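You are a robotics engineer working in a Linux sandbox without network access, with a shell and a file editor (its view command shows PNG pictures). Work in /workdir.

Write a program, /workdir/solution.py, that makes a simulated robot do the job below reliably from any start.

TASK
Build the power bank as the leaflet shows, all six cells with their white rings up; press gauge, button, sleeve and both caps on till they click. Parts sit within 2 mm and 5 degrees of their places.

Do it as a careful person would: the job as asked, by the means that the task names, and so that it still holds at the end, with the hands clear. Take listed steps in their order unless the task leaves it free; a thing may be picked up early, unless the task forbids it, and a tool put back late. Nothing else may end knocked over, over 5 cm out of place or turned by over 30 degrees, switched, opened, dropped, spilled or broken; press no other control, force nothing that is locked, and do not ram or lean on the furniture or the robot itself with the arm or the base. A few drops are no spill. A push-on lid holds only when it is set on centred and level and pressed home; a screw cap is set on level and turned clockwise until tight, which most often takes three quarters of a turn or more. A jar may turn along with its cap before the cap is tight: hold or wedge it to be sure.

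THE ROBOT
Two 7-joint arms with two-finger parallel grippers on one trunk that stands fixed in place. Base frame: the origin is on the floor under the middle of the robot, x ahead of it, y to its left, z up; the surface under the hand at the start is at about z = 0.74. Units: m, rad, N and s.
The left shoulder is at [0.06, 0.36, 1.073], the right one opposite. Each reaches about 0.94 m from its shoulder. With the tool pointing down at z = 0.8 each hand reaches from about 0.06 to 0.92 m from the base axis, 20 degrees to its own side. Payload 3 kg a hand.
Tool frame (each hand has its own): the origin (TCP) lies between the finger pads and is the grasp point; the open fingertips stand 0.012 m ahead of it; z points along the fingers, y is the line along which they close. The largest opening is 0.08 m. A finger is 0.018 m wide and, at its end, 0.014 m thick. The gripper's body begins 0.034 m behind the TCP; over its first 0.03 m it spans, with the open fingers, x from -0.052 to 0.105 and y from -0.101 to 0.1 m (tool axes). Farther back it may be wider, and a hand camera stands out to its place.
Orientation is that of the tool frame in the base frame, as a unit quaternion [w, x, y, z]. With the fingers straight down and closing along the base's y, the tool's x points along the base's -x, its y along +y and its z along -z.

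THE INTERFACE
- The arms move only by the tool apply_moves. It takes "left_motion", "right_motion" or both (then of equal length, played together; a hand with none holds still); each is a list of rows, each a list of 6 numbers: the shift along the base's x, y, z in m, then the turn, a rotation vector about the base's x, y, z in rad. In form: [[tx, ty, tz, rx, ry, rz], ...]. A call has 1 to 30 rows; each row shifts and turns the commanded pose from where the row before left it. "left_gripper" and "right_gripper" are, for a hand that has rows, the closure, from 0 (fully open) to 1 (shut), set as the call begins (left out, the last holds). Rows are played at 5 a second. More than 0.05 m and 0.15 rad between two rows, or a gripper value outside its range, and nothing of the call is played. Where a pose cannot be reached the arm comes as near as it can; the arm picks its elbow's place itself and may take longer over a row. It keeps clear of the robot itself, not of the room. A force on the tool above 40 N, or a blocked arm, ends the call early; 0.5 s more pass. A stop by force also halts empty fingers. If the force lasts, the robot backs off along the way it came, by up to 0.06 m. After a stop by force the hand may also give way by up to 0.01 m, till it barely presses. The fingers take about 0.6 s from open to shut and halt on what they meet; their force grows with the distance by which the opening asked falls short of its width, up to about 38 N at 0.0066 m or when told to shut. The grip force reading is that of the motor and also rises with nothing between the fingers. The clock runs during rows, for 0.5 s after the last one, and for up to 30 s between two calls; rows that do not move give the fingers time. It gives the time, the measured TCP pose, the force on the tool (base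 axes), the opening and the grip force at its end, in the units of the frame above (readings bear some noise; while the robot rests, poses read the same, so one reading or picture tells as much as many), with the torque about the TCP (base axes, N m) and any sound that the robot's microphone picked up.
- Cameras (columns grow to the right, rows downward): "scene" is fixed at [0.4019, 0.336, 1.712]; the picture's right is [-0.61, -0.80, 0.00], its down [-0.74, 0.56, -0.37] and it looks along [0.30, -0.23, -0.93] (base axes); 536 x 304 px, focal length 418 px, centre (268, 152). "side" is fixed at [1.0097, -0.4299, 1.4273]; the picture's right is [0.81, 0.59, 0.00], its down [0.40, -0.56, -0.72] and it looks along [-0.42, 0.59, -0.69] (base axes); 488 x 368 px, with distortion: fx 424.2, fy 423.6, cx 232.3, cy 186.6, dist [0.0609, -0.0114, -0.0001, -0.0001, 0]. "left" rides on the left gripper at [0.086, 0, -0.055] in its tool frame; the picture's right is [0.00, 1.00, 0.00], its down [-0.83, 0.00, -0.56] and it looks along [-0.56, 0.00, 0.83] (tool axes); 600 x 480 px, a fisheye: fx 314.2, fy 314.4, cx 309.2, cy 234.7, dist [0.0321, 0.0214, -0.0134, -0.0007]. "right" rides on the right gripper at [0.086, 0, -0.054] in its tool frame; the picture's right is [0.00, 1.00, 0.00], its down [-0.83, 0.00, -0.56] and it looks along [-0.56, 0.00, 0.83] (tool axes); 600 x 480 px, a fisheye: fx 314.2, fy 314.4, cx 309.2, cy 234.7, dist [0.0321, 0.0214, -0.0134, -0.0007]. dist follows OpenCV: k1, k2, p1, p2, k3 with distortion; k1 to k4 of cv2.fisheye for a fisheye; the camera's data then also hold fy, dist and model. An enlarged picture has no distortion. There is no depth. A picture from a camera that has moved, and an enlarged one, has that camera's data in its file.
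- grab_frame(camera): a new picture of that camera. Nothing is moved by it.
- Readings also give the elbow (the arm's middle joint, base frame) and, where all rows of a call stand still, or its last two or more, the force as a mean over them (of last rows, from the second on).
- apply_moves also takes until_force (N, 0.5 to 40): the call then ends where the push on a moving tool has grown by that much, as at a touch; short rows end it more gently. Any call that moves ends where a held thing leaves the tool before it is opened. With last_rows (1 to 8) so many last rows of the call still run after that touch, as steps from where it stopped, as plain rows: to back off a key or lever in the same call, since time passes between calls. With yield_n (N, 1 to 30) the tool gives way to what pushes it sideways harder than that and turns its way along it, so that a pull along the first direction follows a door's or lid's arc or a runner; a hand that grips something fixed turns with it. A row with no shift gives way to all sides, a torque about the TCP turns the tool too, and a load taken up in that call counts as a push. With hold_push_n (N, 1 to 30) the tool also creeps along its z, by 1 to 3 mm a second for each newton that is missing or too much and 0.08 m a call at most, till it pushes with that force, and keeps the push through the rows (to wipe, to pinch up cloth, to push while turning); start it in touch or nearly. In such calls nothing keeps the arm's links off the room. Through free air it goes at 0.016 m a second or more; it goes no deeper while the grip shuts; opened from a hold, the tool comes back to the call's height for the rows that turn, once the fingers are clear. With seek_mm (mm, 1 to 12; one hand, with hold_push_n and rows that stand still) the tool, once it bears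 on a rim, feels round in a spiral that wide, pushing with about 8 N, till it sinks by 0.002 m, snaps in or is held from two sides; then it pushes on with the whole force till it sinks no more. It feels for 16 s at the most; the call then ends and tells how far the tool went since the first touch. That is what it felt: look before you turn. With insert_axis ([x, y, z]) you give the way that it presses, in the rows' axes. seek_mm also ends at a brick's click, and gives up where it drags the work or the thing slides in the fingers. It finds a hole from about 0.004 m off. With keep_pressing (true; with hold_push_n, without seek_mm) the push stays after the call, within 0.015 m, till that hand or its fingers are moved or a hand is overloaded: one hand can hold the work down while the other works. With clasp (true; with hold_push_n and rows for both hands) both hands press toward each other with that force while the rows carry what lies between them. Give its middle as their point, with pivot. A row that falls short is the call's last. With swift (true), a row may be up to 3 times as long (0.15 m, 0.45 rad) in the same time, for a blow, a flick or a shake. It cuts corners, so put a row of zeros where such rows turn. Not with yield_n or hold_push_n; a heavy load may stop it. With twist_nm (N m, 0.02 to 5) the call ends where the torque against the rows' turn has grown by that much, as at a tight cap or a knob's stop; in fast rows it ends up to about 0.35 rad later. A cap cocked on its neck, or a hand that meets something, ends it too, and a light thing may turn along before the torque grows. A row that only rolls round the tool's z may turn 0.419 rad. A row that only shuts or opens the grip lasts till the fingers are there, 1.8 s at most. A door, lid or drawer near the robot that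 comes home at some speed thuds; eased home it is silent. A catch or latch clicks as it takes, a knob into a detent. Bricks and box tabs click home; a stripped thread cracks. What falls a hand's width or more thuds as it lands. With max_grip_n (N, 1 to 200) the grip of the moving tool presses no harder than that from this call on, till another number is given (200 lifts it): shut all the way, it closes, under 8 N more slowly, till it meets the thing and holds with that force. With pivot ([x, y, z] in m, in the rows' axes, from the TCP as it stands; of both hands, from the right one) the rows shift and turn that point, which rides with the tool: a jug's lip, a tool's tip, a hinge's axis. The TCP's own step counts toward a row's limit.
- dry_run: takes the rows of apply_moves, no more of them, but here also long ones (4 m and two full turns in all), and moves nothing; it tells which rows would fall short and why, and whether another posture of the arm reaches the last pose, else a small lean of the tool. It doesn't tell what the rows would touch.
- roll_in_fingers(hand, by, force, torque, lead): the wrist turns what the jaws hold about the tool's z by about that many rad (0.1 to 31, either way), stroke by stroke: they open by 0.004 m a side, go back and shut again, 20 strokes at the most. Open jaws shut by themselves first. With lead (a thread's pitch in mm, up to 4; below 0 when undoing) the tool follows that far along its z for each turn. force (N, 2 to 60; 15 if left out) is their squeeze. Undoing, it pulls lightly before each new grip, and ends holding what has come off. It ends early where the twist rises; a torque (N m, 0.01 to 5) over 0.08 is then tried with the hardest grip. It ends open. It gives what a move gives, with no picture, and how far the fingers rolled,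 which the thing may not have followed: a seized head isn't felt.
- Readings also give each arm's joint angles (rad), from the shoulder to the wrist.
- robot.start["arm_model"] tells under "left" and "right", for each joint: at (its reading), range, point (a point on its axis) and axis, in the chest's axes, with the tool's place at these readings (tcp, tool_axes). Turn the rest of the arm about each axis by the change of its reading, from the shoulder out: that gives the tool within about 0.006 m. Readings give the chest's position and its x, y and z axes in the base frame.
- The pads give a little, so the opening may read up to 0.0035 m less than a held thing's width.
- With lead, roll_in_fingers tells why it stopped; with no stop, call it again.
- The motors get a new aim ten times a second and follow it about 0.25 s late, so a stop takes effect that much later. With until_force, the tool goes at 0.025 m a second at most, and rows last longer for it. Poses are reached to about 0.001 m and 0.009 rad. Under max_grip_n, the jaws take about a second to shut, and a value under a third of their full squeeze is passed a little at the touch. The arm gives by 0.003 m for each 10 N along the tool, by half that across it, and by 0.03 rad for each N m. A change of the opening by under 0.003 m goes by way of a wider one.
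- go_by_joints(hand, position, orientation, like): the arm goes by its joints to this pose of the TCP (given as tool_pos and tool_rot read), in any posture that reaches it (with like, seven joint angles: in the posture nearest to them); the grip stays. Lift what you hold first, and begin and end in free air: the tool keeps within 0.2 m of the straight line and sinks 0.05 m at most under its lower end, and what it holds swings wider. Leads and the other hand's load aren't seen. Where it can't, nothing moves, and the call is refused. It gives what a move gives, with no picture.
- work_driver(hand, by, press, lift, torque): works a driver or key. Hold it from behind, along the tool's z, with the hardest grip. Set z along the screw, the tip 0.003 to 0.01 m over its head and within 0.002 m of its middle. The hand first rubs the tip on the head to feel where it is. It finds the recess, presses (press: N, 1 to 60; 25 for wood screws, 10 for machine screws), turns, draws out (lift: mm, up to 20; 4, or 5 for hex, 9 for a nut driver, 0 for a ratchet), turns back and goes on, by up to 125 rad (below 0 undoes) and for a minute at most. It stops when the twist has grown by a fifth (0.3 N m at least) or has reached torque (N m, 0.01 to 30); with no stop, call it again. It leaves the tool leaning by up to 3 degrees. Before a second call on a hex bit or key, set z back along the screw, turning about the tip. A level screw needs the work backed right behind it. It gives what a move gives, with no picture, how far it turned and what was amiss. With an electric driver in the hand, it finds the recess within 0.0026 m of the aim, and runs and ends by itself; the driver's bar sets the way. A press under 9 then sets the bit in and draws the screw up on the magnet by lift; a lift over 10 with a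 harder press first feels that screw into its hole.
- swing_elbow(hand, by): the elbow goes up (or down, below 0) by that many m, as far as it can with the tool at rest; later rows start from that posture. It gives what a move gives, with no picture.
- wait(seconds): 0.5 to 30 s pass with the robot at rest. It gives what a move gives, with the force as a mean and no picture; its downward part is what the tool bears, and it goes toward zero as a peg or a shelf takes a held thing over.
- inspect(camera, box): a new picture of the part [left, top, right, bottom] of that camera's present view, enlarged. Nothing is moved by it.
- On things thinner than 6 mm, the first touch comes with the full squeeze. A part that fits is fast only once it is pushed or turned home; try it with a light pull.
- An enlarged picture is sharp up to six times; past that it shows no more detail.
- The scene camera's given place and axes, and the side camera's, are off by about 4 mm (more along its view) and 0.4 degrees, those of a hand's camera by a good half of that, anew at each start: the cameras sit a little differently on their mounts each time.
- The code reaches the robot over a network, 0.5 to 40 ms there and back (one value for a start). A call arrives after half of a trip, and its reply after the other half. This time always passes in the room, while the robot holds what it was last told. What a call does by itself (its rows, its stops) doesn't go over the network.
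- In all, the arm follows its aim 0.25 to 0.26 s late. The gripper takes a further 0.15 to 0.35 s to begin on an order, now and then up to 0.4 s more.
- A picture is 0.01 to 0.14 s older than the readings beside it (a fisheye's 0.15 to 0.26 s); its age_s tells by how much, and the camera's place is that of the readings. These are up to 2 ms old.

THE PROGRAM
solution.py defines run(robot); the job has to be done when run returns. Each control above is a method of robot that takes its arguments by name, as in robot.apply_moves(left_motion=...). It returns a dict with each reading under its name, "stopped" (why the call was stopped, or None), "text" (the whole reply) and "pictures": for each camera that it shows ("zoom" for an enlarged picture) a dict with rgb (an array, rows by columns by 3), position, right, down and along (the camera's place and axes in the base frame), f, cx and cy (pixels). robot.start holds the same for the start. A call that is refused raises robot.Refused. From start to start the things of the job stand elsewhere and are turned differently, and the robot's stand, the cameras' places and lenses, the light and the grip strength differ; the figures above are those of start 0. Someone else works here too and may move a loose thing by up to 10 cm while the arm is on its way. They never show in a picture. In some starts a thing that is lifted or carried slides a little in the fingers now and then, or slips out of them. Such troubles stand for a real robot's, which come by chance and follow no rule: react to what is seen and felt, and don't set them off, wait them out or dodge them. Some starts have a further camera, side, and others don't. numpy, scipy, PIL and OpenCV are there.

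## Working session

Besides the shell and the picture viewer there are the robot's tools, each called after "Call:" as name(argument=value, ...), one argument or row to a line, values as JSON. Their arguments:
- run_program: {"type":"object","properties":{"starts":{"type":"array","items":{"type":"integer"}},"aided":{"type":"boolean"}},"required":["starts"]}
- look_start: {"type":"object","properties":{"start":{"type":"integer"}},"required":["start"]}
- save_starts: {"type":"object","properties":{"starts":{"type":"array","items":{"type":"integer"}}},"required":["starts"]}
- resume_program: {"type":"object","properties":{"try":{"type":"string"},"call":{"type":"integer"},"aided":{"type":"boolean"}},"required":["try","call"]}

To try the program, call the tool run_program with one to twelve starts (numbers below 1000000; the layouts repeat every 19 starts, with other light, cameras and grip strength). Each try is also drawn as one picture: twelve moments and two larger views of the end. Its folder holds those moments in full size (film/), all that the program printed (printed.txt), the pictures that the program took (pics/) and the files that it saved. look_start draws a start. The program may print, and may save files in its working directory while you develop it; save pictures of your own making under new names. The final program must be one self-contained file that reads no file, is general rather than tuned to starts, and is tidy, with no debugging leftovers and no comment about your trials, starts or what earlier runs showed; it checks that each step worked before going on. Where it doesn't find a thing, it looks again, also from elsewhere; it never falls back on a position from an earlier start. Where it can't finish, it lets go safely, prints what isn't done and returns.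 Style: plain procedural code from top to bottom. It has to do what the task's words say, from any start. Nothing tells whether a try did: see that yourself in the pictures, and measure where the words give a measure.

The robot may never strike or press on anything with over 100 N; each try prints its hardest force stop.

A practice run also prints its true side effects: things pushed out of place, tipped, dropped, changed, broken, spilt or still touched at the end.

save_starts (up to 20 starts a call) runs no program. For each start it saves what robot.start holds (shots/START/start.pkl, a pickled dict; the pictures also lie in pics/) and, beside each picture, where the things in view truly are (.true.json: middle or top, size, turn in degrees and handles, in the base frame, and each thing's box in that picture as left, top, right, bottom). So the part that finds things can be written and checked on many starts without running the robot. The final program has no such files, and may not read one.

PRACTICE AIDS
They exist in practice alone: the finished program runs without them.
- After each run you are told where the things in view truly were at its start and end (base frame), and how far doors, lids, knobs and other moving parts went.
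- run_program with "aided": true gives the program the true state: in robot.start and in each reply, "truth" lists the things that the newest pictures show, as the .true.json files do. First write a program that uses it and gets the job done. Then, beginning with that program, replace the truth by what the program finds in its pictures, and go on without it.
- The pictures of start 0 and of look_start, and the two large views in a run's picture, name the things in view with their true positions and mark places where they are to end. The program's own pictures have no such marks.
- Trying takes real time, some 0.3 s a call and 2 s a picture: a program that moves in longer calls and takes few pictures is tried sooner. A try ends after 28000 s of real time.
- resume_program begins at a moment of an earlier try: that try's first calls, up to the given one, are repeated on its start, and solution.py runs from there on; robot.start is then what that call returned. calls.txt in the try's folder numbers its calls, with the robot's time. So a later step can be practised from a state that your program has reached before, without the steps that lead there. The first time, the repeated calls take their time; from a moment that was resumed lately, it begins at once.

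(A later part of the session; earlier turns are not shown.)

```bash
cd /workdir && ls src dev && wc -l src/* && cat src/p7*
```

```text
dev:
c1.py
c9.py
d2.py
d3.py
d4.py
d5.py
dims.py
e1.py
e10.py
e11.py
e12.py
e13.py
e14.py
e2.py
e3.py
e4.py
e5.py
e6.py
e7.py
e8.py
e9.py
f1.py
f2.py
f3.py
f4.py
f5.py
f6.py
g1.py
g2.py
g3.py
g4.py
g5.py
g6.py
h1.py
h2.py
hooks.py
k1.py
lay.py
lg.sh
lib.py
m1.py
m2.py
meas.py
mock.py
mont.py
mounts.pkl
moved.py
mv.sh
mz.sh
o1.py
opt.py
pf.py
pr.py
s1.py
t1.py
t2.py
t3.py
t4.py
t5.py
t6.py
t7.py
trace.py
v1.py
v2.py
x1.py
x2.py
x3.py
x4.py
x5.py
x6.py
x7.py
x8.py
xlib.py

src:
p1_geometry.py
p2_shapes.py
p3_arms.py
p4_fit.py
p5_find.py
p6_plan.py
p7_act.py
p8_run.py
   101 src/p1_geometry.py
   203 src/p2_shapes.py
   249 src/p3_arms.py
   261 src/p4_fit.py
   399 src/p5_find.py
   330 src/p6_plan.py
   375 src/p7_act.py
   155 src/p8_run.py
  2073 total
# ---------------------------------------------------------------- moving things

def things_at_rest():
    return without(STATE["things"], STATE["held"] and STATE["held"]["thing"])


def carried_points(hand, opening):
    """Points on the gripper and on what it holds, each with the room that it needs on the way."""
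    gap, held = float(reading(hand, "finger_gap")), STATE["held"]
    points = gripper_points(min(gap, opening or gap), abs(gap - (opening or gap)) / 2)[:, :3]
    if held:
        points = np.vstack([points, out_of(held["grip"], held["thing"]["shape"]["cloud"])])
    return np.c_[points, np.full(len(points), 14 * MM)]


def shortfall(hand, frames, opening=None):
    """How much higher each of these tool poses has to be for the arm, with what it holds, to pass over everything."""
    maps = obstacles(things_at_rest())
    return -np.minimum(headroom(maps[PASSING], frames, carried_points(hand, opening)), wrist_room(hand, frames, maps))


def travel(hand, goal, opening=None):
    """Goes to a pose, no higher than is needed to pass over everything; with a load it goes slowly and keeps low."""
    start, loaded = STATE["aim"][hand], bool(STATE["held"])
    frames = np.array([start] + between(hand, start, goal, 0.02, 0.12))
    if loaded:
        frames[:, 2, 3] = min(start[2, 3], goal[2, 3])
    needed = maximum_filter1d(frames[:, 2, 3] + shortfall(hand, frames, opening), 5)
    needed = np.minimum(np.maximum.accumulate(needed), np.maximum.accumulate(needed[::-1])[::-1])
    frames[:, 2, 3] = np.maximum(frames[:, 2, 3], needed)
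    if loaded and start[2, 3] > frames[0, 2, 3]:
        frames[:4, 2, 3] = np.maximum(frames[:4, 2, 3], start[2, 3] - 0.02 * np.arange(len(frames[:4])))
    if frames[0, 2, 3] > start[2, 3] + MM:
        move(hand, [[frames[0]]], 0.025)
    descends = frames[-1, 2, 3] > goal[2, 3] + MM
    across = list(frames[1:] if loaded else frames[:0:-2][::-1])
    move(hand, [across] if descends and loaded else [across, [goal]], 0.03 if loaded else 0.045, opening)
    if descends and loaded:
        move(hand, [[goal]], 5 * MM, until_force=6)


def go_home(hand):
    """Takes an arm back to its waiting place, and into its usual posture."""
    if not is_at(hand, HOME[hand], 0.02, 0.2):
        try:
            travel(hand, HOME[hand])
        except Trouble:
            play(hand, [[0, 0, 0.02, 0, 0, 0]] * int(max(1.0 - tool(hand)[2, 3], 0.02) / 0.02))
    if winding(hand) > 0.5 or not is_at(hand, HOME[hand], 0.02, 0.2):
        unwind(hand)


def use(hand):
    """Sends the other arm out of the way, and brings this one into its usual posture if it is far from that."""
    go_home(other(hand))
    if winding(hand) > 1.8:
        go_home(hand)
    STATE["hand"] = hand


def viewpoint(hand, thing, rotations, slants):
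    """The first tool pose in easy reach from which the camera sees the thing at one of these slants, or None."""
    frames = np.array([pose(middle(thing) + rotation @ ((0.135 + 1.2 * thing["shape"]["radius"]) * np.array(
        [np.sin(slant), 0, -np.cos(slant)]) - STATE["mount"][hand][:3, 3]), rotation) for rotation in rotations for slant in slants])
    rises = np.maximum(shortfall(hand, frames), 0)
    frames[:, 2, 3] += rises
    return next(iter(frames[(rises < 0.1) & (strain(hand, frames) < 1)]), None)


def go_over(hand, thing, frame, opening=None):
    """Goes where the camera looks down on the thing, with the tool turned as in that pose."""
    goal = viewpoint(hand, thing, [frame[:3, :3]], (0.2, 0.3, 0.4, 0.5, 0.1))
    travel(hand, shifted(frame, 0.07 * UP) if goal is None else goal, opening)


def grip_frame(plan):
    return plan["thing"]["pose"] @ plan["spin"] @ plan["grip"]["tool"]


def examine(hand, thing):
    """Looks closely at a thing, from where the hand is and if need be from the side, and corrects its pose."""
    things, views, before = STATE["things"], [look(hand, [thing], 14 * MM)], middle(thing)
    score = locate(thing, views, (7, 4, 2, 1), things, NEAR)
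    askew = not thing["flat"] or tilt_of(thing["pose"]) > 0.1
    if askew and thing["shape"]["half"].min() < 15 * MM or score < 0.5 or thing["name"] == "dust cap":
        lean, yaw = tool_angles(hand, tool(hand))
        aside = viewpoint(hand, thing, [turn(lean) @ yawed(yaw + twist) @ DOWN for twist in (1.3, -1.3, 0.7, -0.7)], (0.55, 0.7))
        if aside is not None:
            travel(hand, aside)
            views.append(look(hand, [thing], 14 * MM))
        score = locate(thing, views, (7, 4, 2, 1), things)
    if thing["shape"]["radius"] < 0.02 and (score < 0.6 or not thing["flat"]):
        place = np.r_[middle(thing)[:2], 0]
        floor = heights_at(ground([each for each in things if "tray" in each["name"]]), place)
        choose_pose(thing, [shifted(resting(thing["name"], yawed(yaw) @ turn(np.radians([*rest, 0])), floor)["pose"], place)
                            for rest in KINDS[thing["name"]][3] for yaw in np.arange(12) * np.pi / 6], views, (5, 2.5, 1), things)
        score = locate(thing, views, (2, 1), things)
    tell_sides(thing, views, (2, 1), things)
    if score < 0.3:
        STATE["unsure"] = True
        STATE["mistakes"].append((thing["name"], before))
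        raise Trouble(f"the {thing['name']} is not where it was")
    thing["views"] = views


def examine_anyhow(thing):
    """Looks closely at a thing with the nearer hand, turned in any way that suits the arm."""
    hand = min(HANDS, key=lambda each: norm(middle(thing) - SHOULDER[each]))
    use(hand)
    out = unit((middle(thing) - SHOULDER[hand]) * [1, 1, 0])
    goal = viewpoint(hand, thing, [turn(np.cross(out, UP) * lean) @ yawed(np.arctan2(out[1], out[0]) + twist) @ DOWN
                                   for lean in (0, 0.3, 0.6) for twist in (0, -0.7, 0.7)], (0.3, 0.5))
    if goal is None:
        raise Trouble(f"the {thing['name']} is out of reach")
    travel(hand, goal)
    examine(hand, thing)


def approach_way(frame):
    """The most upright direction along which open fingers leave a grip."""
    return unit(UP - frame[:3, 1] * frame[2, 1])


def tips_below(frame, width, thing):
    """How far the fingertips reach down past the lowest point of the thing."""
    return cloud(thing)[:, 2].min() - out_of(frame, gripper_points(width, 0)[:, :3])[:, 2].min()


def take(plan):
    """Grips the thing of a plan and lifts it a little."""
    hand, thing, width = plan["hand"], plan["thing"], plan["grip"]["width"]
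    frame = grip_frame(plan)
    hover = max(cloud(thing)[:, 2].max() - frame[2, 3] + 22 * MM, 10 * MM)
    travel(hand, shifted(frame, hover * approach_way(frame)), opening_for(width, plan["margin"]))
    views, close = thing.pop("views"), look(hand, [thing])
    locate(thing, views + [close], (3, 1.5, 0.8), STATE["things"], NEAR)
    radii, slack = ((1.5, 0.8), STEADY) if thing["flat"] else ((3, 1.5, 0.8), NEAR)
    if refine([thing], [close], radii, STATE["things"], slack) < 0.25:
        STATE["unsure"] = True
        raise Trouble(f"the {thing['name']} has moved")
    frame = grip_frame(plan)
    shallow = headroom(ground(without(STATE["things"], thing)), frame[None], gripper_points(width, 0))[0] < 0.8 * MM \
        or thing["shape"]["height"] < 2 * MM and tips_below(frame, width, thing) < MM
    move(hand, [[shifted(frame, hover * approach_way(frame))], [shifted(frame, 1.5 * MM * UP)]], 5 * MM, until_force=6)
    settle(hand, shifted(frame, shallow * MM * UP), 0.7 * MM, 0.6 * MM)
    if shallow:
        lower(hand, 3 * MM, 2, 0.5 * MM)
    send(hand, [STILL] * 5, opening=0)
    gap = float(reading(hand, "finger_gap"))
    if not max(width - 4.5 * MM, MM) < gap < np.ptp(into(frame, cloud(thing))[:, 1]) + 2 * MM:
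        send(hand, [STILL] * 4, opening=opening_for(width, plan["margin"]))
        STATE["unsure"] = True
        raise Trouble(f"the fingers missed the {thing['name']}")
    off = inverse(tool(hand)) @ frame
    grip = pose(off[:3, 3] * [1, 0, 1], turn(rotvec(off[:3, :3]) * [0, 1, 0])) @ inverse(plan["grip"]["tool"])
    STATE["held"] = {"hand": hand, "thing": thing, "grip": grip, "width": max(width, gap), "up": frame[2, :3]}
    move(hand, [[shifted(STATE["aim"][hand], 12 * MM * UP)]], 6 * MM)


def check_grip(view, radii):
    """Finds how the held thing sits in the fingers: as it did, unless the view clearly shows that it has slid."""
    held, frame = STATE["held"], view["tool"]
    kept, slid = [dict(held["thing"], pose=frame @ held["grip"]) for _ in range(2)]
    others, slack = things_at_rest(), IN_GRIP * np.repeat([1, min(1, kept["shape"]["radius"] / 0.04) ** 2], 3)
    kept_score = refine([kept], [view], radii, others, slack, frame[:3, :3])
    slid_score = refine([slid], [view], (7, 4, *radii), others, SLID, frame[:3, :3], tries=150)
    share = 0.5 if norm(rotvec((inverse(kept["pose"]) @ slid["pose"])[:3, :3])) > 0.2 else 0.8
    has_slid = kept_score < share * slid_score and (slid_score - kept_score) * np.sqrt(slid["marks"]) > 2.2
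    held["thing"]["pose"] = (slid if has_slid else kept)["pose"]
    held["grip"] = inverse(frame) @ held["thing"]["pose"]


def let_go(hand, margin):
    """Opens the fingers by that margin and draws them back."""
    held, STATE["held"] = STATE["held"], None
    send(hand, [STILL] * 5, opening=opening_for(held["width"], margin))
    frame = tool(hand)
    rise = max(cloud(held["thing"])[:, 2].max() - frame[2, 3] + 22 * MM, 10 * MM)
    move(hand, [[shifted(frame, rise * approach_way(frame))]], 0.01)


def set_down(goal, margin):
    """Sets the held thing down in that pose on the table."""
    held = STATE["held"]
    hand, thing = held["hand"], held["thing"]
    travel(hand, shifted(goal @ inverse(held["grip"]), 0.02 * UP))
    check_grip(look(hand, [thing], 10 * MM), (2, 1, 0.5))
    frame = goal @ inverse(held["grip"])
    frame[2, 3] += max(tips_below(frame, held["width"], dict(thing, pose=goal)), 0)
    move(hand, [[shifted(frame, 0.02 * UP)]], 4 * MM, until_force=4)
    if not lower(hand, 16 * MM, 4, 4 * MM):
        lower(hand, 7 * MM, 2.5)
    if tool(hand)[2, 3] > frame[2, 3] + 2.5 * MM:
        STATE["mistakes"].append(("place", goal[:3, 3]))
        raise Trouble(f"something is in the way of the {thing['name']}")
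    thing["pose"] = shifted(goal, (tool(hand) - frame)[:3, 3] * [1, 1, 0])
    let_go(hand, margin)
    thing["pose"] = settled(thing, thing["pose"])["pose"]


# ---------------------------------------------------------------- putting parts together

def fit_stack(names, views, radii, slack):
    """Fits the named members of the stack to the views; the others move along."""
    group = [thing for thing in STATE["stack"] if names is None or thing["name"] in names]
    before = group[0]["pose"]
    score = refine(group, views, radii, STATE["things"], slack, tries=80)
    for thing in without(STATE["stack"], *group):
        thing["pose"] = group[0]["pose"] @ inverse(before) @ thing["pose"]
    return score


def aim(step, plan):
    """Brings the held part close over its seat, looks at both, and gives the tool's pose with the part seated."""
    hand, thing, held, base = plan["hand"], plan["thing"], STATE["held"], member(step["base"])
    go_over(hand, base, base["pose"] @ plan["seat"] @ inverse(held["grip"]))
    check_grip(look(hand, [thing], 10 * MM), (2, 1, 0.5, 0.3))
    slid = held["grip"] @ plan["grip"]["tool"]
    if norm(slid[:3, 3]) > step["leeway"] or norm(rotvec(slid[:3, :3])) > 0.2:
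        raise Trouble(f"the {thing['name']} has slid in the fingers")
    if fit_stack(None, [look(hand, STATE["stack"], 10 * MM)], (7, 4, 2, 1), LEVEL) < 0.3:
        STATE["unsure"] = True
        raise Trouble("the power bank is not where it was")
    seated = base["pose"] @ plan["seat"] @ inverse(held["grip"])
    travel(hand, shifted(seated, (step["clear"] + 7 * MM) * UP))
    for height in sorted({step["clear"], step["mouth"]}, reverse=True):
        move(hand, [[shifted(seated, (height + 7 * MM) * UP)]], 5 * MM, until_force=5)
        view = look(hand, [thing, *[each for each in STATE["stack"] if each["name"] in step["guides"]]])
        check_grip(view, (1.5, 0.7, 0.3))
        fit_stack(step["guides"], [view], (2, 1.2, 0.7, 0.3), STEADY)
        seated = base["pose"] @ plan["seat"] @ inverse(held["grip"])
    return seated


def rub(step, hand, seated):
    """Slides the part lightly over its seat in a widening spiral, turning it a little to and fro, till it sinks."""
    frames = [pose(seated[:3, 3] + yawed(25 * share)[0] * share * 2.4 * MM, yawed(0.012 * np.sin(0.9 * number)) @ seated[:3, :3])
              for number, share in enumerate(np.sqrt(np.arange(72) / 72))]
    for first in range(0, len(frames), 6):
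        if tool(hand)[2, 3] > seated[2, 3] + step["mouth"] - 0.8 * MM:
            send(hand, np.array(rows_through(tool(hand), frames[first:first + 6])) * [1, 1, 0, 0, 0, 1], hold_push_n=2)
            STATE["aim"][hand] = tool(hand)


def feel_in(step, hand, seated):
    """Touches down at a few likely spots, and rubs round at the last; tells whether the part has sunk into its seat."""
    spots, snaps, left = grid(np.arange(-30, 31), np.arange(-30, 31)) * 0.1 * MM, STATE["snaps"], step["mouth"]
    belief = np.exp(-0.5 * (norm(spots) / (0.6 * MM)) ** 2)
    for attempt in range(4):
        spot = spots[np.argmax(cv2.GaussianBlur(belief.reshape(61, 61), (0, 0), 4))]
        start, top = STATE["aim"][hand], shifted(seated, [*spot, min(left, step["mouth"]) + 2 * MM])
        send(hand, rows_through(start, [shifted(start, max(top[2, 3] - start[2, 3], 0) * UP), top, top]))
        lower(hand, tool(hand)[2, 3] - seated[2, 3] + 1.7 * MM - step["rest"], 4)
        if attempt == 3 and STATE["snaps"] == snaps and tool(hand)[2, 3] < seated[2, 3] + step["mouth"] + 2.5 * MM:
            rub(step, hand, seated)
        left = tool(hand)[2, 3] - seated[2, 3]
        if STATE["snaps"] == snaps and left < step["mouth"] - 0.8 * MM and (step["clicks"] or left > step["rest"] + 0.8 * MM):
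            bear_down(hand, step["push"], seated[2, 3] + step["rest"])
            left = tool(hand)[2, 3] - seated[2, 3]
        if STATE["snaps"] > snaps or left < min(step["rest"] + 1.3 * MM, step["mouth"] - 0.8 * MM):
            for each in STATE["stack"] if attempt == 3 else []:
                each["pose"] = shifted(each["pose"], (tool(hand) - seated)[:3, 3] * [0.7, 0.7, 0])
            return True
        belief *= 1 - 0.8 * np.exp(-0.5 * (norm(spots - (tool(hand) - seated)[:2, 3]) / (0.35 * MM)) ** 2)
    move(hand, [[shifted(tool(hand), (step["clear"] + 7 * MM - left) * UP)]], 5 * MM)
    return False


def over_part(hand, goal, tips, yaws):
    """The tool pose nearest to the present one with the fingertips at that height (mm) over a part's seat."""
    frames = [goal @ upright_grip(0, 0, tips, yaw, 0)["tool"] for yaw in yaws]
    return max(frames, key=lambda frame: frame[:3, 0] @ tool(hand)[:3, 0] + 3 * (strain(hand, frame) < 1))


def press_home(hand, thing, goal, force):
    """Presses on the middle of a part with the fingertips, up to that force or till it clicks."""
    frame = over_part(hand, goal, thing["shape"]["height"] / MM, (0, 180) if thing["name"] == "top cap" else (90, 270))
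    travel(hand, shifted(frame, 0.015 * UP))
    send(hand, [STILL] * 5, opening=0.035 if thing["name"] in ("grey", "red", "blue", "sleeve") else 0.0)
    if lower(hand, 0.018, 3, 1.5 * MM) and tool(hand)[2, 3] < frame[2, 3] + 7 * MM:
        bear_down(hand, force)
    move(hand, [[shifted(frame, 0.02 * UP)]], 0.01)


def square_up(hand, thing, goal, height):
    """Closes the fingers, just over the foot's rim, on a board that has caught on it, one way and then the other."""
    for yaws, half in zip(((90, 270), (0, 180)), thing["shape"]["half"]):
        frame = over_part(hand, goal, height / MM + 0.4, yaws)
        travel(hand, shifted(frame, 0.012 * UP), 2 * half + 10 * MM)
        move(hand, [[shifted(frame, MM * UP)]], 4 * MM, until_force=4)
        settle(hand, frame, 0.25 * MM, 0.25 * MM)
        send(hand, [STILL] * 5, opening=2 * half - 1.5 * MM)
        send(hand, [STILL] * 5, opening=2 * half + 10 * MM)
        move(hand, [[shifted(frame, 0.015 * UP)]], 0.01)


def sits_right(step, plan):
    """Looks at a part from two places and tells whether it sits in its seat."""
    hand, thing, base = plan["hand"], plan["thing"], member(step["base"])
    views = [look(hand, [thing, base])]
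    go_over(hand, thing, tool(hand), None if reading(hand, "finger_gap") > 5 * MM else 0.04)
    views.append(look(hand, [thing, base]))
    thing["pose"] = base["pose"] @ plan["seat"]
    STATE["stack"].append(thing)
    fit_stack(None, views, (3, 1.5, 0.8), (1.5 * MM, 1.5 * MM, *LEVEL[2:5], 0.03))
    STATE["stack"].pop()
    goal, free = thing["pose"], dict(thing)
    seated_score = refine([thing], views, (1.5, 0.8, 0.6), STATE["things"], STEADY)
    free_score = refine([free], views, (7, 4, 1.5, 0.8, 0.6), without(STATE["things"], thing), ASKEW, tries=150)
    rise = np.max(corners(free)[:, 2] - corners(thing)[:, 2])
    if seated_score > 0.2 and (seated_score > 0.8 * free_score or (rise < 1.8 * MM and norm(middle(free) - middle(thing)) < 2 * MM)):
        return True
    thing["pose"] = free["pose"] if free_score > 0.2 else goal
    return False


def open_joints():
    """How many of the joints in the stack have not snapped together, or have popped apart since."""
    return sum(bool(each["step"].get("clicks")) for each in STATE["stack"]) - STATE["snaps"] + STATE["pops"]


def push_sleeve_down(hand, lift):
    """Grips the sleeve well below the top cap, lifts it by that much and pushes it onto the foot."""
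    frame, snaps = over_part(hand, member("sleeve")["pose"], 55, (90, 270)), STATE["snaps"]
    travel(hand, shifted(frame, 0.055 * UP), 0.066)
    move(hand, [[frame]], 8 * MM, until_force=5)
    send(hand, [STILL] * 7, opening=0)
    if STATE["snaps"] == snaps:
        send(hand, [[0, 0, lift, 0, 0, 0], STILL, STILL])
        bear_down(hand, 9)
    send(hand, [STILL] * 5, opening=0.066)
    move(hand, [[shifted(frame, 0.055 * UP)]], 0.012)


def close_joints(hand):
    """Snaps together again what a push has popped apart; most likely that is the sleeve, else one of the last parts."""
    names = [each["name"] for each in STATE["stack"]]
    last = STATE["stack"][-2:] if "dust cap" in names else STATE["stack"][-1:]
    for attempt in range(4):
        if open_joints() > 0 and "sleeve" in names:
            push_sleeve_down(hand, 3 * MM * (attempt % 2))
        if open_joints() > 0:
            press_home(hand, last[attempt % len(last)], last[attempt % len(last)]["pose"], 15 + 3 * attempt)
    if open_joints() > 0:
        print("A joint has popped apart and has not clicked again.")
    STATE["snaps"] += open_joints()


def insert(step, plan):
    """Puts the held part into its seat, presses it home if it has to click, and checks it."""
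    hand, thing, base = plan["hand"], plan["thing"], member(step["base"])
    snaps = STATE["snaps"]
    if step["rest"] < step["mouth"]:
        if not any(feel_in(step, hand, aim(step, plan)) for _ in range(3)):
            raise Trouble(f"the {thing['name']} doesn't go in")
    else:
        seated = aim(step, plan)
        seated[2, 3] = corners(base)[:, 2].max() + 12.6 * MM
        move(hand, [[shifted(seated, MM * UP)]], 3 * MM, until_force=4)
        settle(hand, seated, 0.25 * MM, 0.45 * MM)
    let_go(hand, TIGHT if thing["name"] == "cell" else ROOMY)
    for attempt in range(3):
        if attempt and step["rest"] >= step["mouth"]:
            square_up(hand, thing, base["pose"] @ plan["seat"], step["mouth"])
        elif (attempt or step["clicks"]) and STATE["snaps"] == snaps:
            press_home(hand, thing, base["pose"] @ plan["seat"], (15 if step["clicks"] else 7) + 3 * attempt)
        right, clicked = sits_right(step, plan), step["clicks"] and STATE["snaps"] > snaps
        if clicked or right and (attempt == 2 or not step["clicks"]):
            if step["clicks"] and not clicked:
                print(f"The {thing['name']} is pressed home, but no click was heard.")
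                STATE["snaps"] += 1
            thing.update(step=step, pose=thing["pose"] if right else base["pose"] @ plan["seat"])
            STATE["stack"].append(thing)
            return close_joints(hand)
    raise Trouble(f"the {thing['name']} doesn't sit right")
```

```bash
cd /workdir && cat src/p8* && cat dev/x8.py
```

```text
# ---------------------------------------------------------------- the job

def new_step(name, base, place, mouth, grips, turns=(0, 180), rest=0.0, clear=0.0, leeway=3.0, push=10.0, guides=None,
             clicks=False):
    """A step of the leaflet; lengths in mm.

    The part goes to that place of its base. Mouth, rest and clear are heights over this seat: where it begins to go in,
    where the fingers let it go, and where it is clear of the stack. It may slide in the fingers by the leeway, and they
    push it in with that force at the most. The guides are the parts by which its seat is found.
    """
    seats = np.array([pose(np.array(place) * MM, yawed(np.radians(yaw))) for yaw in turns])
    return {"name": name, "base": base, "seats": seats, "mouth": mouth * MM, "rest": rest * MM, "clear": max(clear, mouth) * MM,
            "leeway": leeway * MM, "push": push, "grips": [upright_grip(*grip) for grip in grips], "guides": guides or [base],
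            "clicks": clicks}


def edge_grips(width, length, *heights):
    return [(0, 0, tips, yaw, size, 0.5 * number + (yaw == 0))
            for number, tips in enumerate(heights) for yaw, size in ((90, width), (0, length))]


def leaflet_steps():
    """The cells go in in an order, and with the fingers turned and set off, so that these pass the cells already there."""
    cells = [(-10.5, 0, 180, 0), (10.5, 0, 0, 2), (-10.5, 21, 90, 2), (-10.5, -21, -90, 2), (10.5, 21, 45, 5), (10.5, -21, -45, 5)]
    green = new_step("green", "foot", (0, 0, 3), 7, edge_grips(44, 65, -2.0, 0.5), rest=7.5, leeway=2)
    return [
        {"name": "foot", "next": green},
        green,
        new_step("grey", "foot", (0, 0, 4.9), 5.1, edge_grips(44, 65, 7)),
        *[new_step("cell", "grey", (x, y, 1.6), 10, [(offset, 0, 49, 0, 18.3)], turns=[outward], leeway=2.5)
          for x, y, outward, offset in cells],
        new_step("red", "grey", (0, 0, 58.6), 8, edge_grips(44, 65, 1.8, 5.8), guides=["cell", "grey"], leeway=5),
        new_step("yellow", "red", (0, 0, 9.6), 5.6, edge_grips(43, 64, -1.9, 0.4), rest=1.9, leeway=2),
        new_step("blue", "red", (0, 0, 10.7), 4.5, [(0, 23, 5.5, 90, 15.4), (0, 23, 5.5, 0, 8, 1), (0, 0, 0.4, 90, 43, 2)],
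                 guides=["red", "yellow"]),
        new_step("gauge", "blue", (0, 0, 1.6), 2, [(0, 0, 4.5, 90, 26), (0, 0, 5.8, 90, 26, 0.7)], clicks=True),
        new_step("button", "blue", (*SWITCH_PLACE, 4.8), 2.7, [(0, 0, 3.2, 0, 10), (0, 0, 5.8, 0, 10, 0.7)],
                 turns=(90, 270), leeway=3.5, clicks=True),
        new_step("sleeve", "foot", (0, 0, 4), 6, edge_grips(52.3, 73.3, 66), clear=87, leeway=8, clicks=True),
        new_step("top cap", "sleeve", (0, 0, 76), 10.5, edge_grips(52.2, 73.2, 4), rest=1.3, leeway=3.5, push=5, clicks=True),
        new_step("dust cap", "blue", (*PORT_PLACE, 6.2), 6.5, [(0, 0, 10.5, 90, 12), (0, 0, 10.5, 0, 4, 1)],
                 rest=1.7, push=7, guides=["blue", "top cap"], clicks=True),
    ]


def is_in_reach(plan):
    """Asks the arm whether it can follow a plan, and notes the pose that it can't take."""
    hand, goals = plan["hand"], []
    for frame in (grip_frame(plan), plan["goal"] @ plan["grip"]["tool"]):
        goals += [shifted(frame, 0.07 * UP), frame, shifted(frame, 0.07 * UP)]
        if not reaches(hand, goals):
            STATE["failures"].append((hand, frame, 5.0))
            return False
    return True


def do_step(step):
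    """Moves things till the step's part is in its place."""
    for _ in range(24):
        targets = [thing for thing in loose_things() if thing["name"] == step["name"]]
        plan = next_transfer(step, targets) if targets else None
        if not plan:
            unexamined = [thing for thing in targets if "views" not in thing]
            if not unexamined:
                STATE["unsure"] = True
                raise Trouble(f"there is no way to take the {step['name']}" if targets else f"the {step['name']} was not found")
            examine_anyhow(unexamined[0])
            continue
        hand, thing = plan["hand"], plan["thing"]
        use(hand)
        if not is_in_reach(plan):
            continue
        STATE["trying"] = [(hand, grip_frame(plan), 0.7)]
        if not any(view["hand"] == hand for view in thing.get("views", [])):
            go_over(hand, thing, grip_frame(plan), opening_for(plan["grip"]["width"], plan["margin"]))
            examine(hand, thing)
            continue
        take(plan)
        if "seat" in plan:
            insert(step, plan)
            return
        set_down(plan["goal"], plan["put_margin"])
        if thing["name"] == step["name"] == "foot" and tilt_of(thing["pose"]) < 0.1:
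            go_over(hand, thing, tool(hand))
            examine(hand, thing)
            if thing["flat"] and tilt_of(thing["pose"]) < 0.1:
                thing["step"] = step
                STATE["stack"].append(thing)
                return
    raise Trouble(f"the {step['name']} doesn't come nearer to its place")


def free_hand():
    """Sets down what is held on a free place: flat, or else with the tool leaning as it did when it took it."""
    held = STATE["held"]
    hand, thing, maps = held["hand"], held["thing"], obstacles(things_at_rest())
    move(hand, [[shifted(tool(hand), 0.015 * UP)]], 5 * MM)
    maps[TIGHT] = np.where(maps[TIGHT] < TABLE_Z + 6 * MM, maps[TIGHT] - 3 * MM, maps[TIGHT])
    axis = np.argmax(np.abs(thing["pose"][2, :3]))
    for upward in (np.eye(3)[axis] * np.sign(thing["pose"][2, axis]), held["up"] @ held["grip"][:3, :3]):
        pick = {"hand": hand, "grip": {"tool": inverse(held["grip"]), "width": held["width"]}, "cost": 0.0}
        for plan in transfers([pick], *free_places(thing, upward, STATE["things"], []), maps):
            if reaches(hand, [plan["goal"] @ pick["grip"]["tool"]]):
                return set_down(plan["goal"], plan["put_margin"])
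    raise Trouble(f"there is no free place for the {thing['name']}")


def clear_hands():
    """Leaves both hands empty and away from the table."""
    for attempt in range(4):
        try:
            if STATE["held"] and attempt < 3:
                free_hand()
            elif STATE["held"]:
                STATE["unsure"], hand = True, STATE["held"]["hand"]
                lower(hand, tool(hand)[2, 3] - TABLE_Z, 3, 4 * MM)
                let_go(hand, TIGHT)
            for hand in (STATE["hand"], other(STATE["hand"])):
                go_home(hand)
            return
        except (Trouble, STATE["robot"].Refused) as trouble:
            print(f"While clearing the hands: {trouble}.")


def steps_left(steps):
    return without(steps, *[thing["step"] for thing in STATE["stack"]])


def build(steps):
    """Does the steps in their order, each again after a setback, till they are done or one has failed too often."""
    setbacks = {id(step): 0 for step in steps}
    while steps_left(steps) and max(setbacks.values()) < 7:
        step = steps_left(steps)[0]
        try:
            if STATE["unsure"] or setbacks[id(step)] > 1:
                survey()
                step = steps_left(steps)[0]
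            do_step(step)
            print(f"The {step['name']} is in place.")
        except (Trouble, STATE["robot"].Refused) as trouble:
            print(f"Trouble with the {step['name']}: {trouble}.")
            setbacks[id(step)] += 1
            STATE["failures"] += STATE.pop("trying", [])
            clear_hands()


def run(robot):
    begin(robot)
    for hand in HANDS:
        calibrate(hand)
    steps = leaflet_steps()
    build(steps)
    clear_hands()
    left = ", ".join(step["name"] for step in steps_left(steps))
    print(f"Not done: {left}." if left else "The power bank is built.")
import glob
def xlog(*a):
    with open('x.txt','a') as f: print('%4d'%TR['n'],*a,file=f)
def truth():
    r = note(STATE['robot'].inspect(camera=STATE['hand'], box=[200, 200, 400, 400])); T={t['name']:t for t in r['truth']}
    z=lambda k: round(T[k]['foot_top_z'][0]*1e3) if k in T else -1
    return z('case sleeve')-round(member('foot')['pose'][2,3]*1e3), z('top cap')-round(member('foot')['pose'][2,3]*1e3), round(T['top cap']['foot_top_z'][1]*1e3)-z('top cap') if 'top cap' in T else -1
def heard():
    return ''.join('*'+l[7:].upper()+'*' for l in STATE['reply']['text'].split('\n') if 'heard' in l)
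def state(hand,z0):
    return '%.1f/%.0f'%(tool(hand)[2,3]*1e3-z0*1e3,reading(hand,'contact_force')[2])+heard()
def fine():
    r = note(STATE['robot'].inspect(camera=STATE['hand'], box=[200, 200, 400, 400])); T={t['name']:t for t in r['truth']}
    f=member('foot')['pose'][2,3]*1e3
    return tuple(round(T[k]['foot_top_z'][j]*1e3-round(f),1) for k,j in (('case sleeve',0),('top cap',0),('top cap',1)) if k in T)
def cap_frame(hand,x,y):
    goal=member('sleeve')['pose']@pose([0,0,76*MM]); goal[2,3]=member('foot')['pose'][2,3]+80*MM
    fr=over_part(hand,goal@pose([x*MM,y*MM,0]),8,(90,270))
    travel(hand,shifted(fr,0.012*UP))
    if reading(hand,'finger_gap')>0.002: send(hand,[STILL]*5,opening=0)
    return fr
def tap(hand,x,y,depth):
    fr=cap_frame(hand,x,y); z0=fr[2,3]; out=[]
    send(hand,[[0,0,-(tool(hand)[2,3]-z0+depth*MM),0,0,0],STILL,STILL]); out.append(state(hand,z0))
    send(hand,[[0,0,(z0+0.012-STATE['aim'][hand][2,3])/2,0,0,0]]*2+[STILL]); out.append('up'+heard())
    t=fine(); xlog('TAP',x,y,depth,' '.join(out),t,'latched',STATE['snaps']-STATE['pops']); return t
def touch(hand):
    fr=cap_frame(hand,0,0); s0=STATE['snaps']; out=[]
    for k in range(4):
        lower(hand,0.014,3,1.5*MM); out.append(state(hand,fr[2,3]))
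        if STATE['snaps']>s0: break
        send(hand,[[0,0,3*MM,0,0,0],STILL]); out.append(heard())
        if STATE['snaps']>s0: break
    send(hand,[[0,0,6*MM,0,0,0]]*2+[STILL]); t=fine(); xlog('TOUCH',' '.join(out),t); return t
def squeeze(hand,yaws,tips,push=False):
    sl=member('sleeve'); fr=over_part(hand,sl['pose'],tips,yaws); z0=fr[2,3]; out=[]; w=0.066 if yaws[0]==90 else 0.08; s0=STATE['snaps']
    travel(hand,shifted(fr,(0.104-tips*MM)*UP),w); send(hand,[STILL]*3,opening=w); move(hand,[[fr]],8*MM,until_force=5)
    send(hand,[STILL]*7,opening=0); out.append('grip'+heard())
    if push and STATE['snaps']==s0: bear_down(hand,9); out.append('push'+heard())
    send(hand,[STILL]*5,opening=w); out.append('open'+heard())
    send(hand,[[0,0,(0.1-tips*MM)/3,0,0,0]]*3+[STILL]); out.append(heard()); t=truth(); xlog('  squeeze',yaws[0],tips,' '.join(out),t,'latched',STATE['snaps']-STATE['pops']); return t
def run(robot):
    global member, insert
    os.makedirs('v', exist_ok=True); robot = Spy(robot)
    T={t['name']:t for t in robot.start['truth']}; best=[]
    for d in glob.glob('/workdir/runs/028_start*')+glob.glob('/workdir/runs/024_start*'):
        f=sorted(glob.glob(d+'/state*.pkl'), key=lambda f:int(f.split('state')[-1][:-4]))[0]
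        S,no=pickle.load(open(f,'rb')); th={t['name']:t for t in S['things']}
        best.append((sum(norm(th[a]['pose'][:2,3]-T[b]['centre'][:2]) for a,b in (('foot','case foot'),('sleeve','case sleeve')) if b in T),int(d.split('start')[-1]),S))
    _,s,S=min(best,key=lambda b:b[0]); begin(robot); aim0=STATE['aim']; mount=S['mount']; STATE.update(things=S['things'],white=S['white'],unsure=False,surveys=1)
    for t in STATE['things']: t['shape']=new_thing(t['name'],None)['shape']
    for h in HANDS: move(h,[[HOME[h]]],opening=0.08); calibrate(h)
    steps=leaflet_steps(); i=s; steps[15]['rest']=3.2*MM; steps[15]['clicks']=False; steps[15]['push']=6
    build([steps[0]])
    build([steps[0],steps[14]])
    sl=member('sleeve')
    fake=dict(member('foot'),name='blue',pose=sl['pose']@pose(rotation=yawed(np.pi*(i%2))),step={})
    member0=member
    member=lambda n: fake if n=='blue' else member0(n)
    steps[15]['rest']=(4.2,3.7)[i%2]*MM
    def insert(step,plan):
        hand=plan['hand']; s0=STATE['snaps']; seated=aim(step,plan); feel_in(step,hand,seated); z0=seated[2,3]; a=state(hand,z0); s1=STATE['snaps']
        STATE['aim'][hand]=tool(hand)
        let_go(hand,ROOMY)
        plan['thing'].update(step=step,pose=member('sleeve')['pose']@plan['seat']); STATE['stack'].append(plan['thing'])
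        xlog('RELEASE',a,'snaps in',s1-s0,'letgo',STATE['snaps']-s1,fine(),'latched',STATE['snaps']-STATE['pops'])
    build([steps[0],steps[14],steps[15]]); h=STATE['hand']; n0=TR['n']
    try:
        for k in range(3):
            if STATE['snaps']-STATE['pops']<2: t=touch(h)
            if STATE['snaps']-STATE['pops']<2: t=squeeze(h,(90,270),66)
        R=[(0,30,9),(0,0,12),(0,30,14),(19,29,10)]
        for k in range(6):
            t=tap(h,*R[(i+k)%4])
            if t[2]-t[0]<84.6: break
        tap(h,0,0,4.5); tap(h,0,0,4.5); squeeze(h,(90,270),55,True); xlog(fine())
    except Exception: xlog(traceback.format_exc()[-200:])
    log('END real %.0f' % (time.time() - TR['t0']))
```

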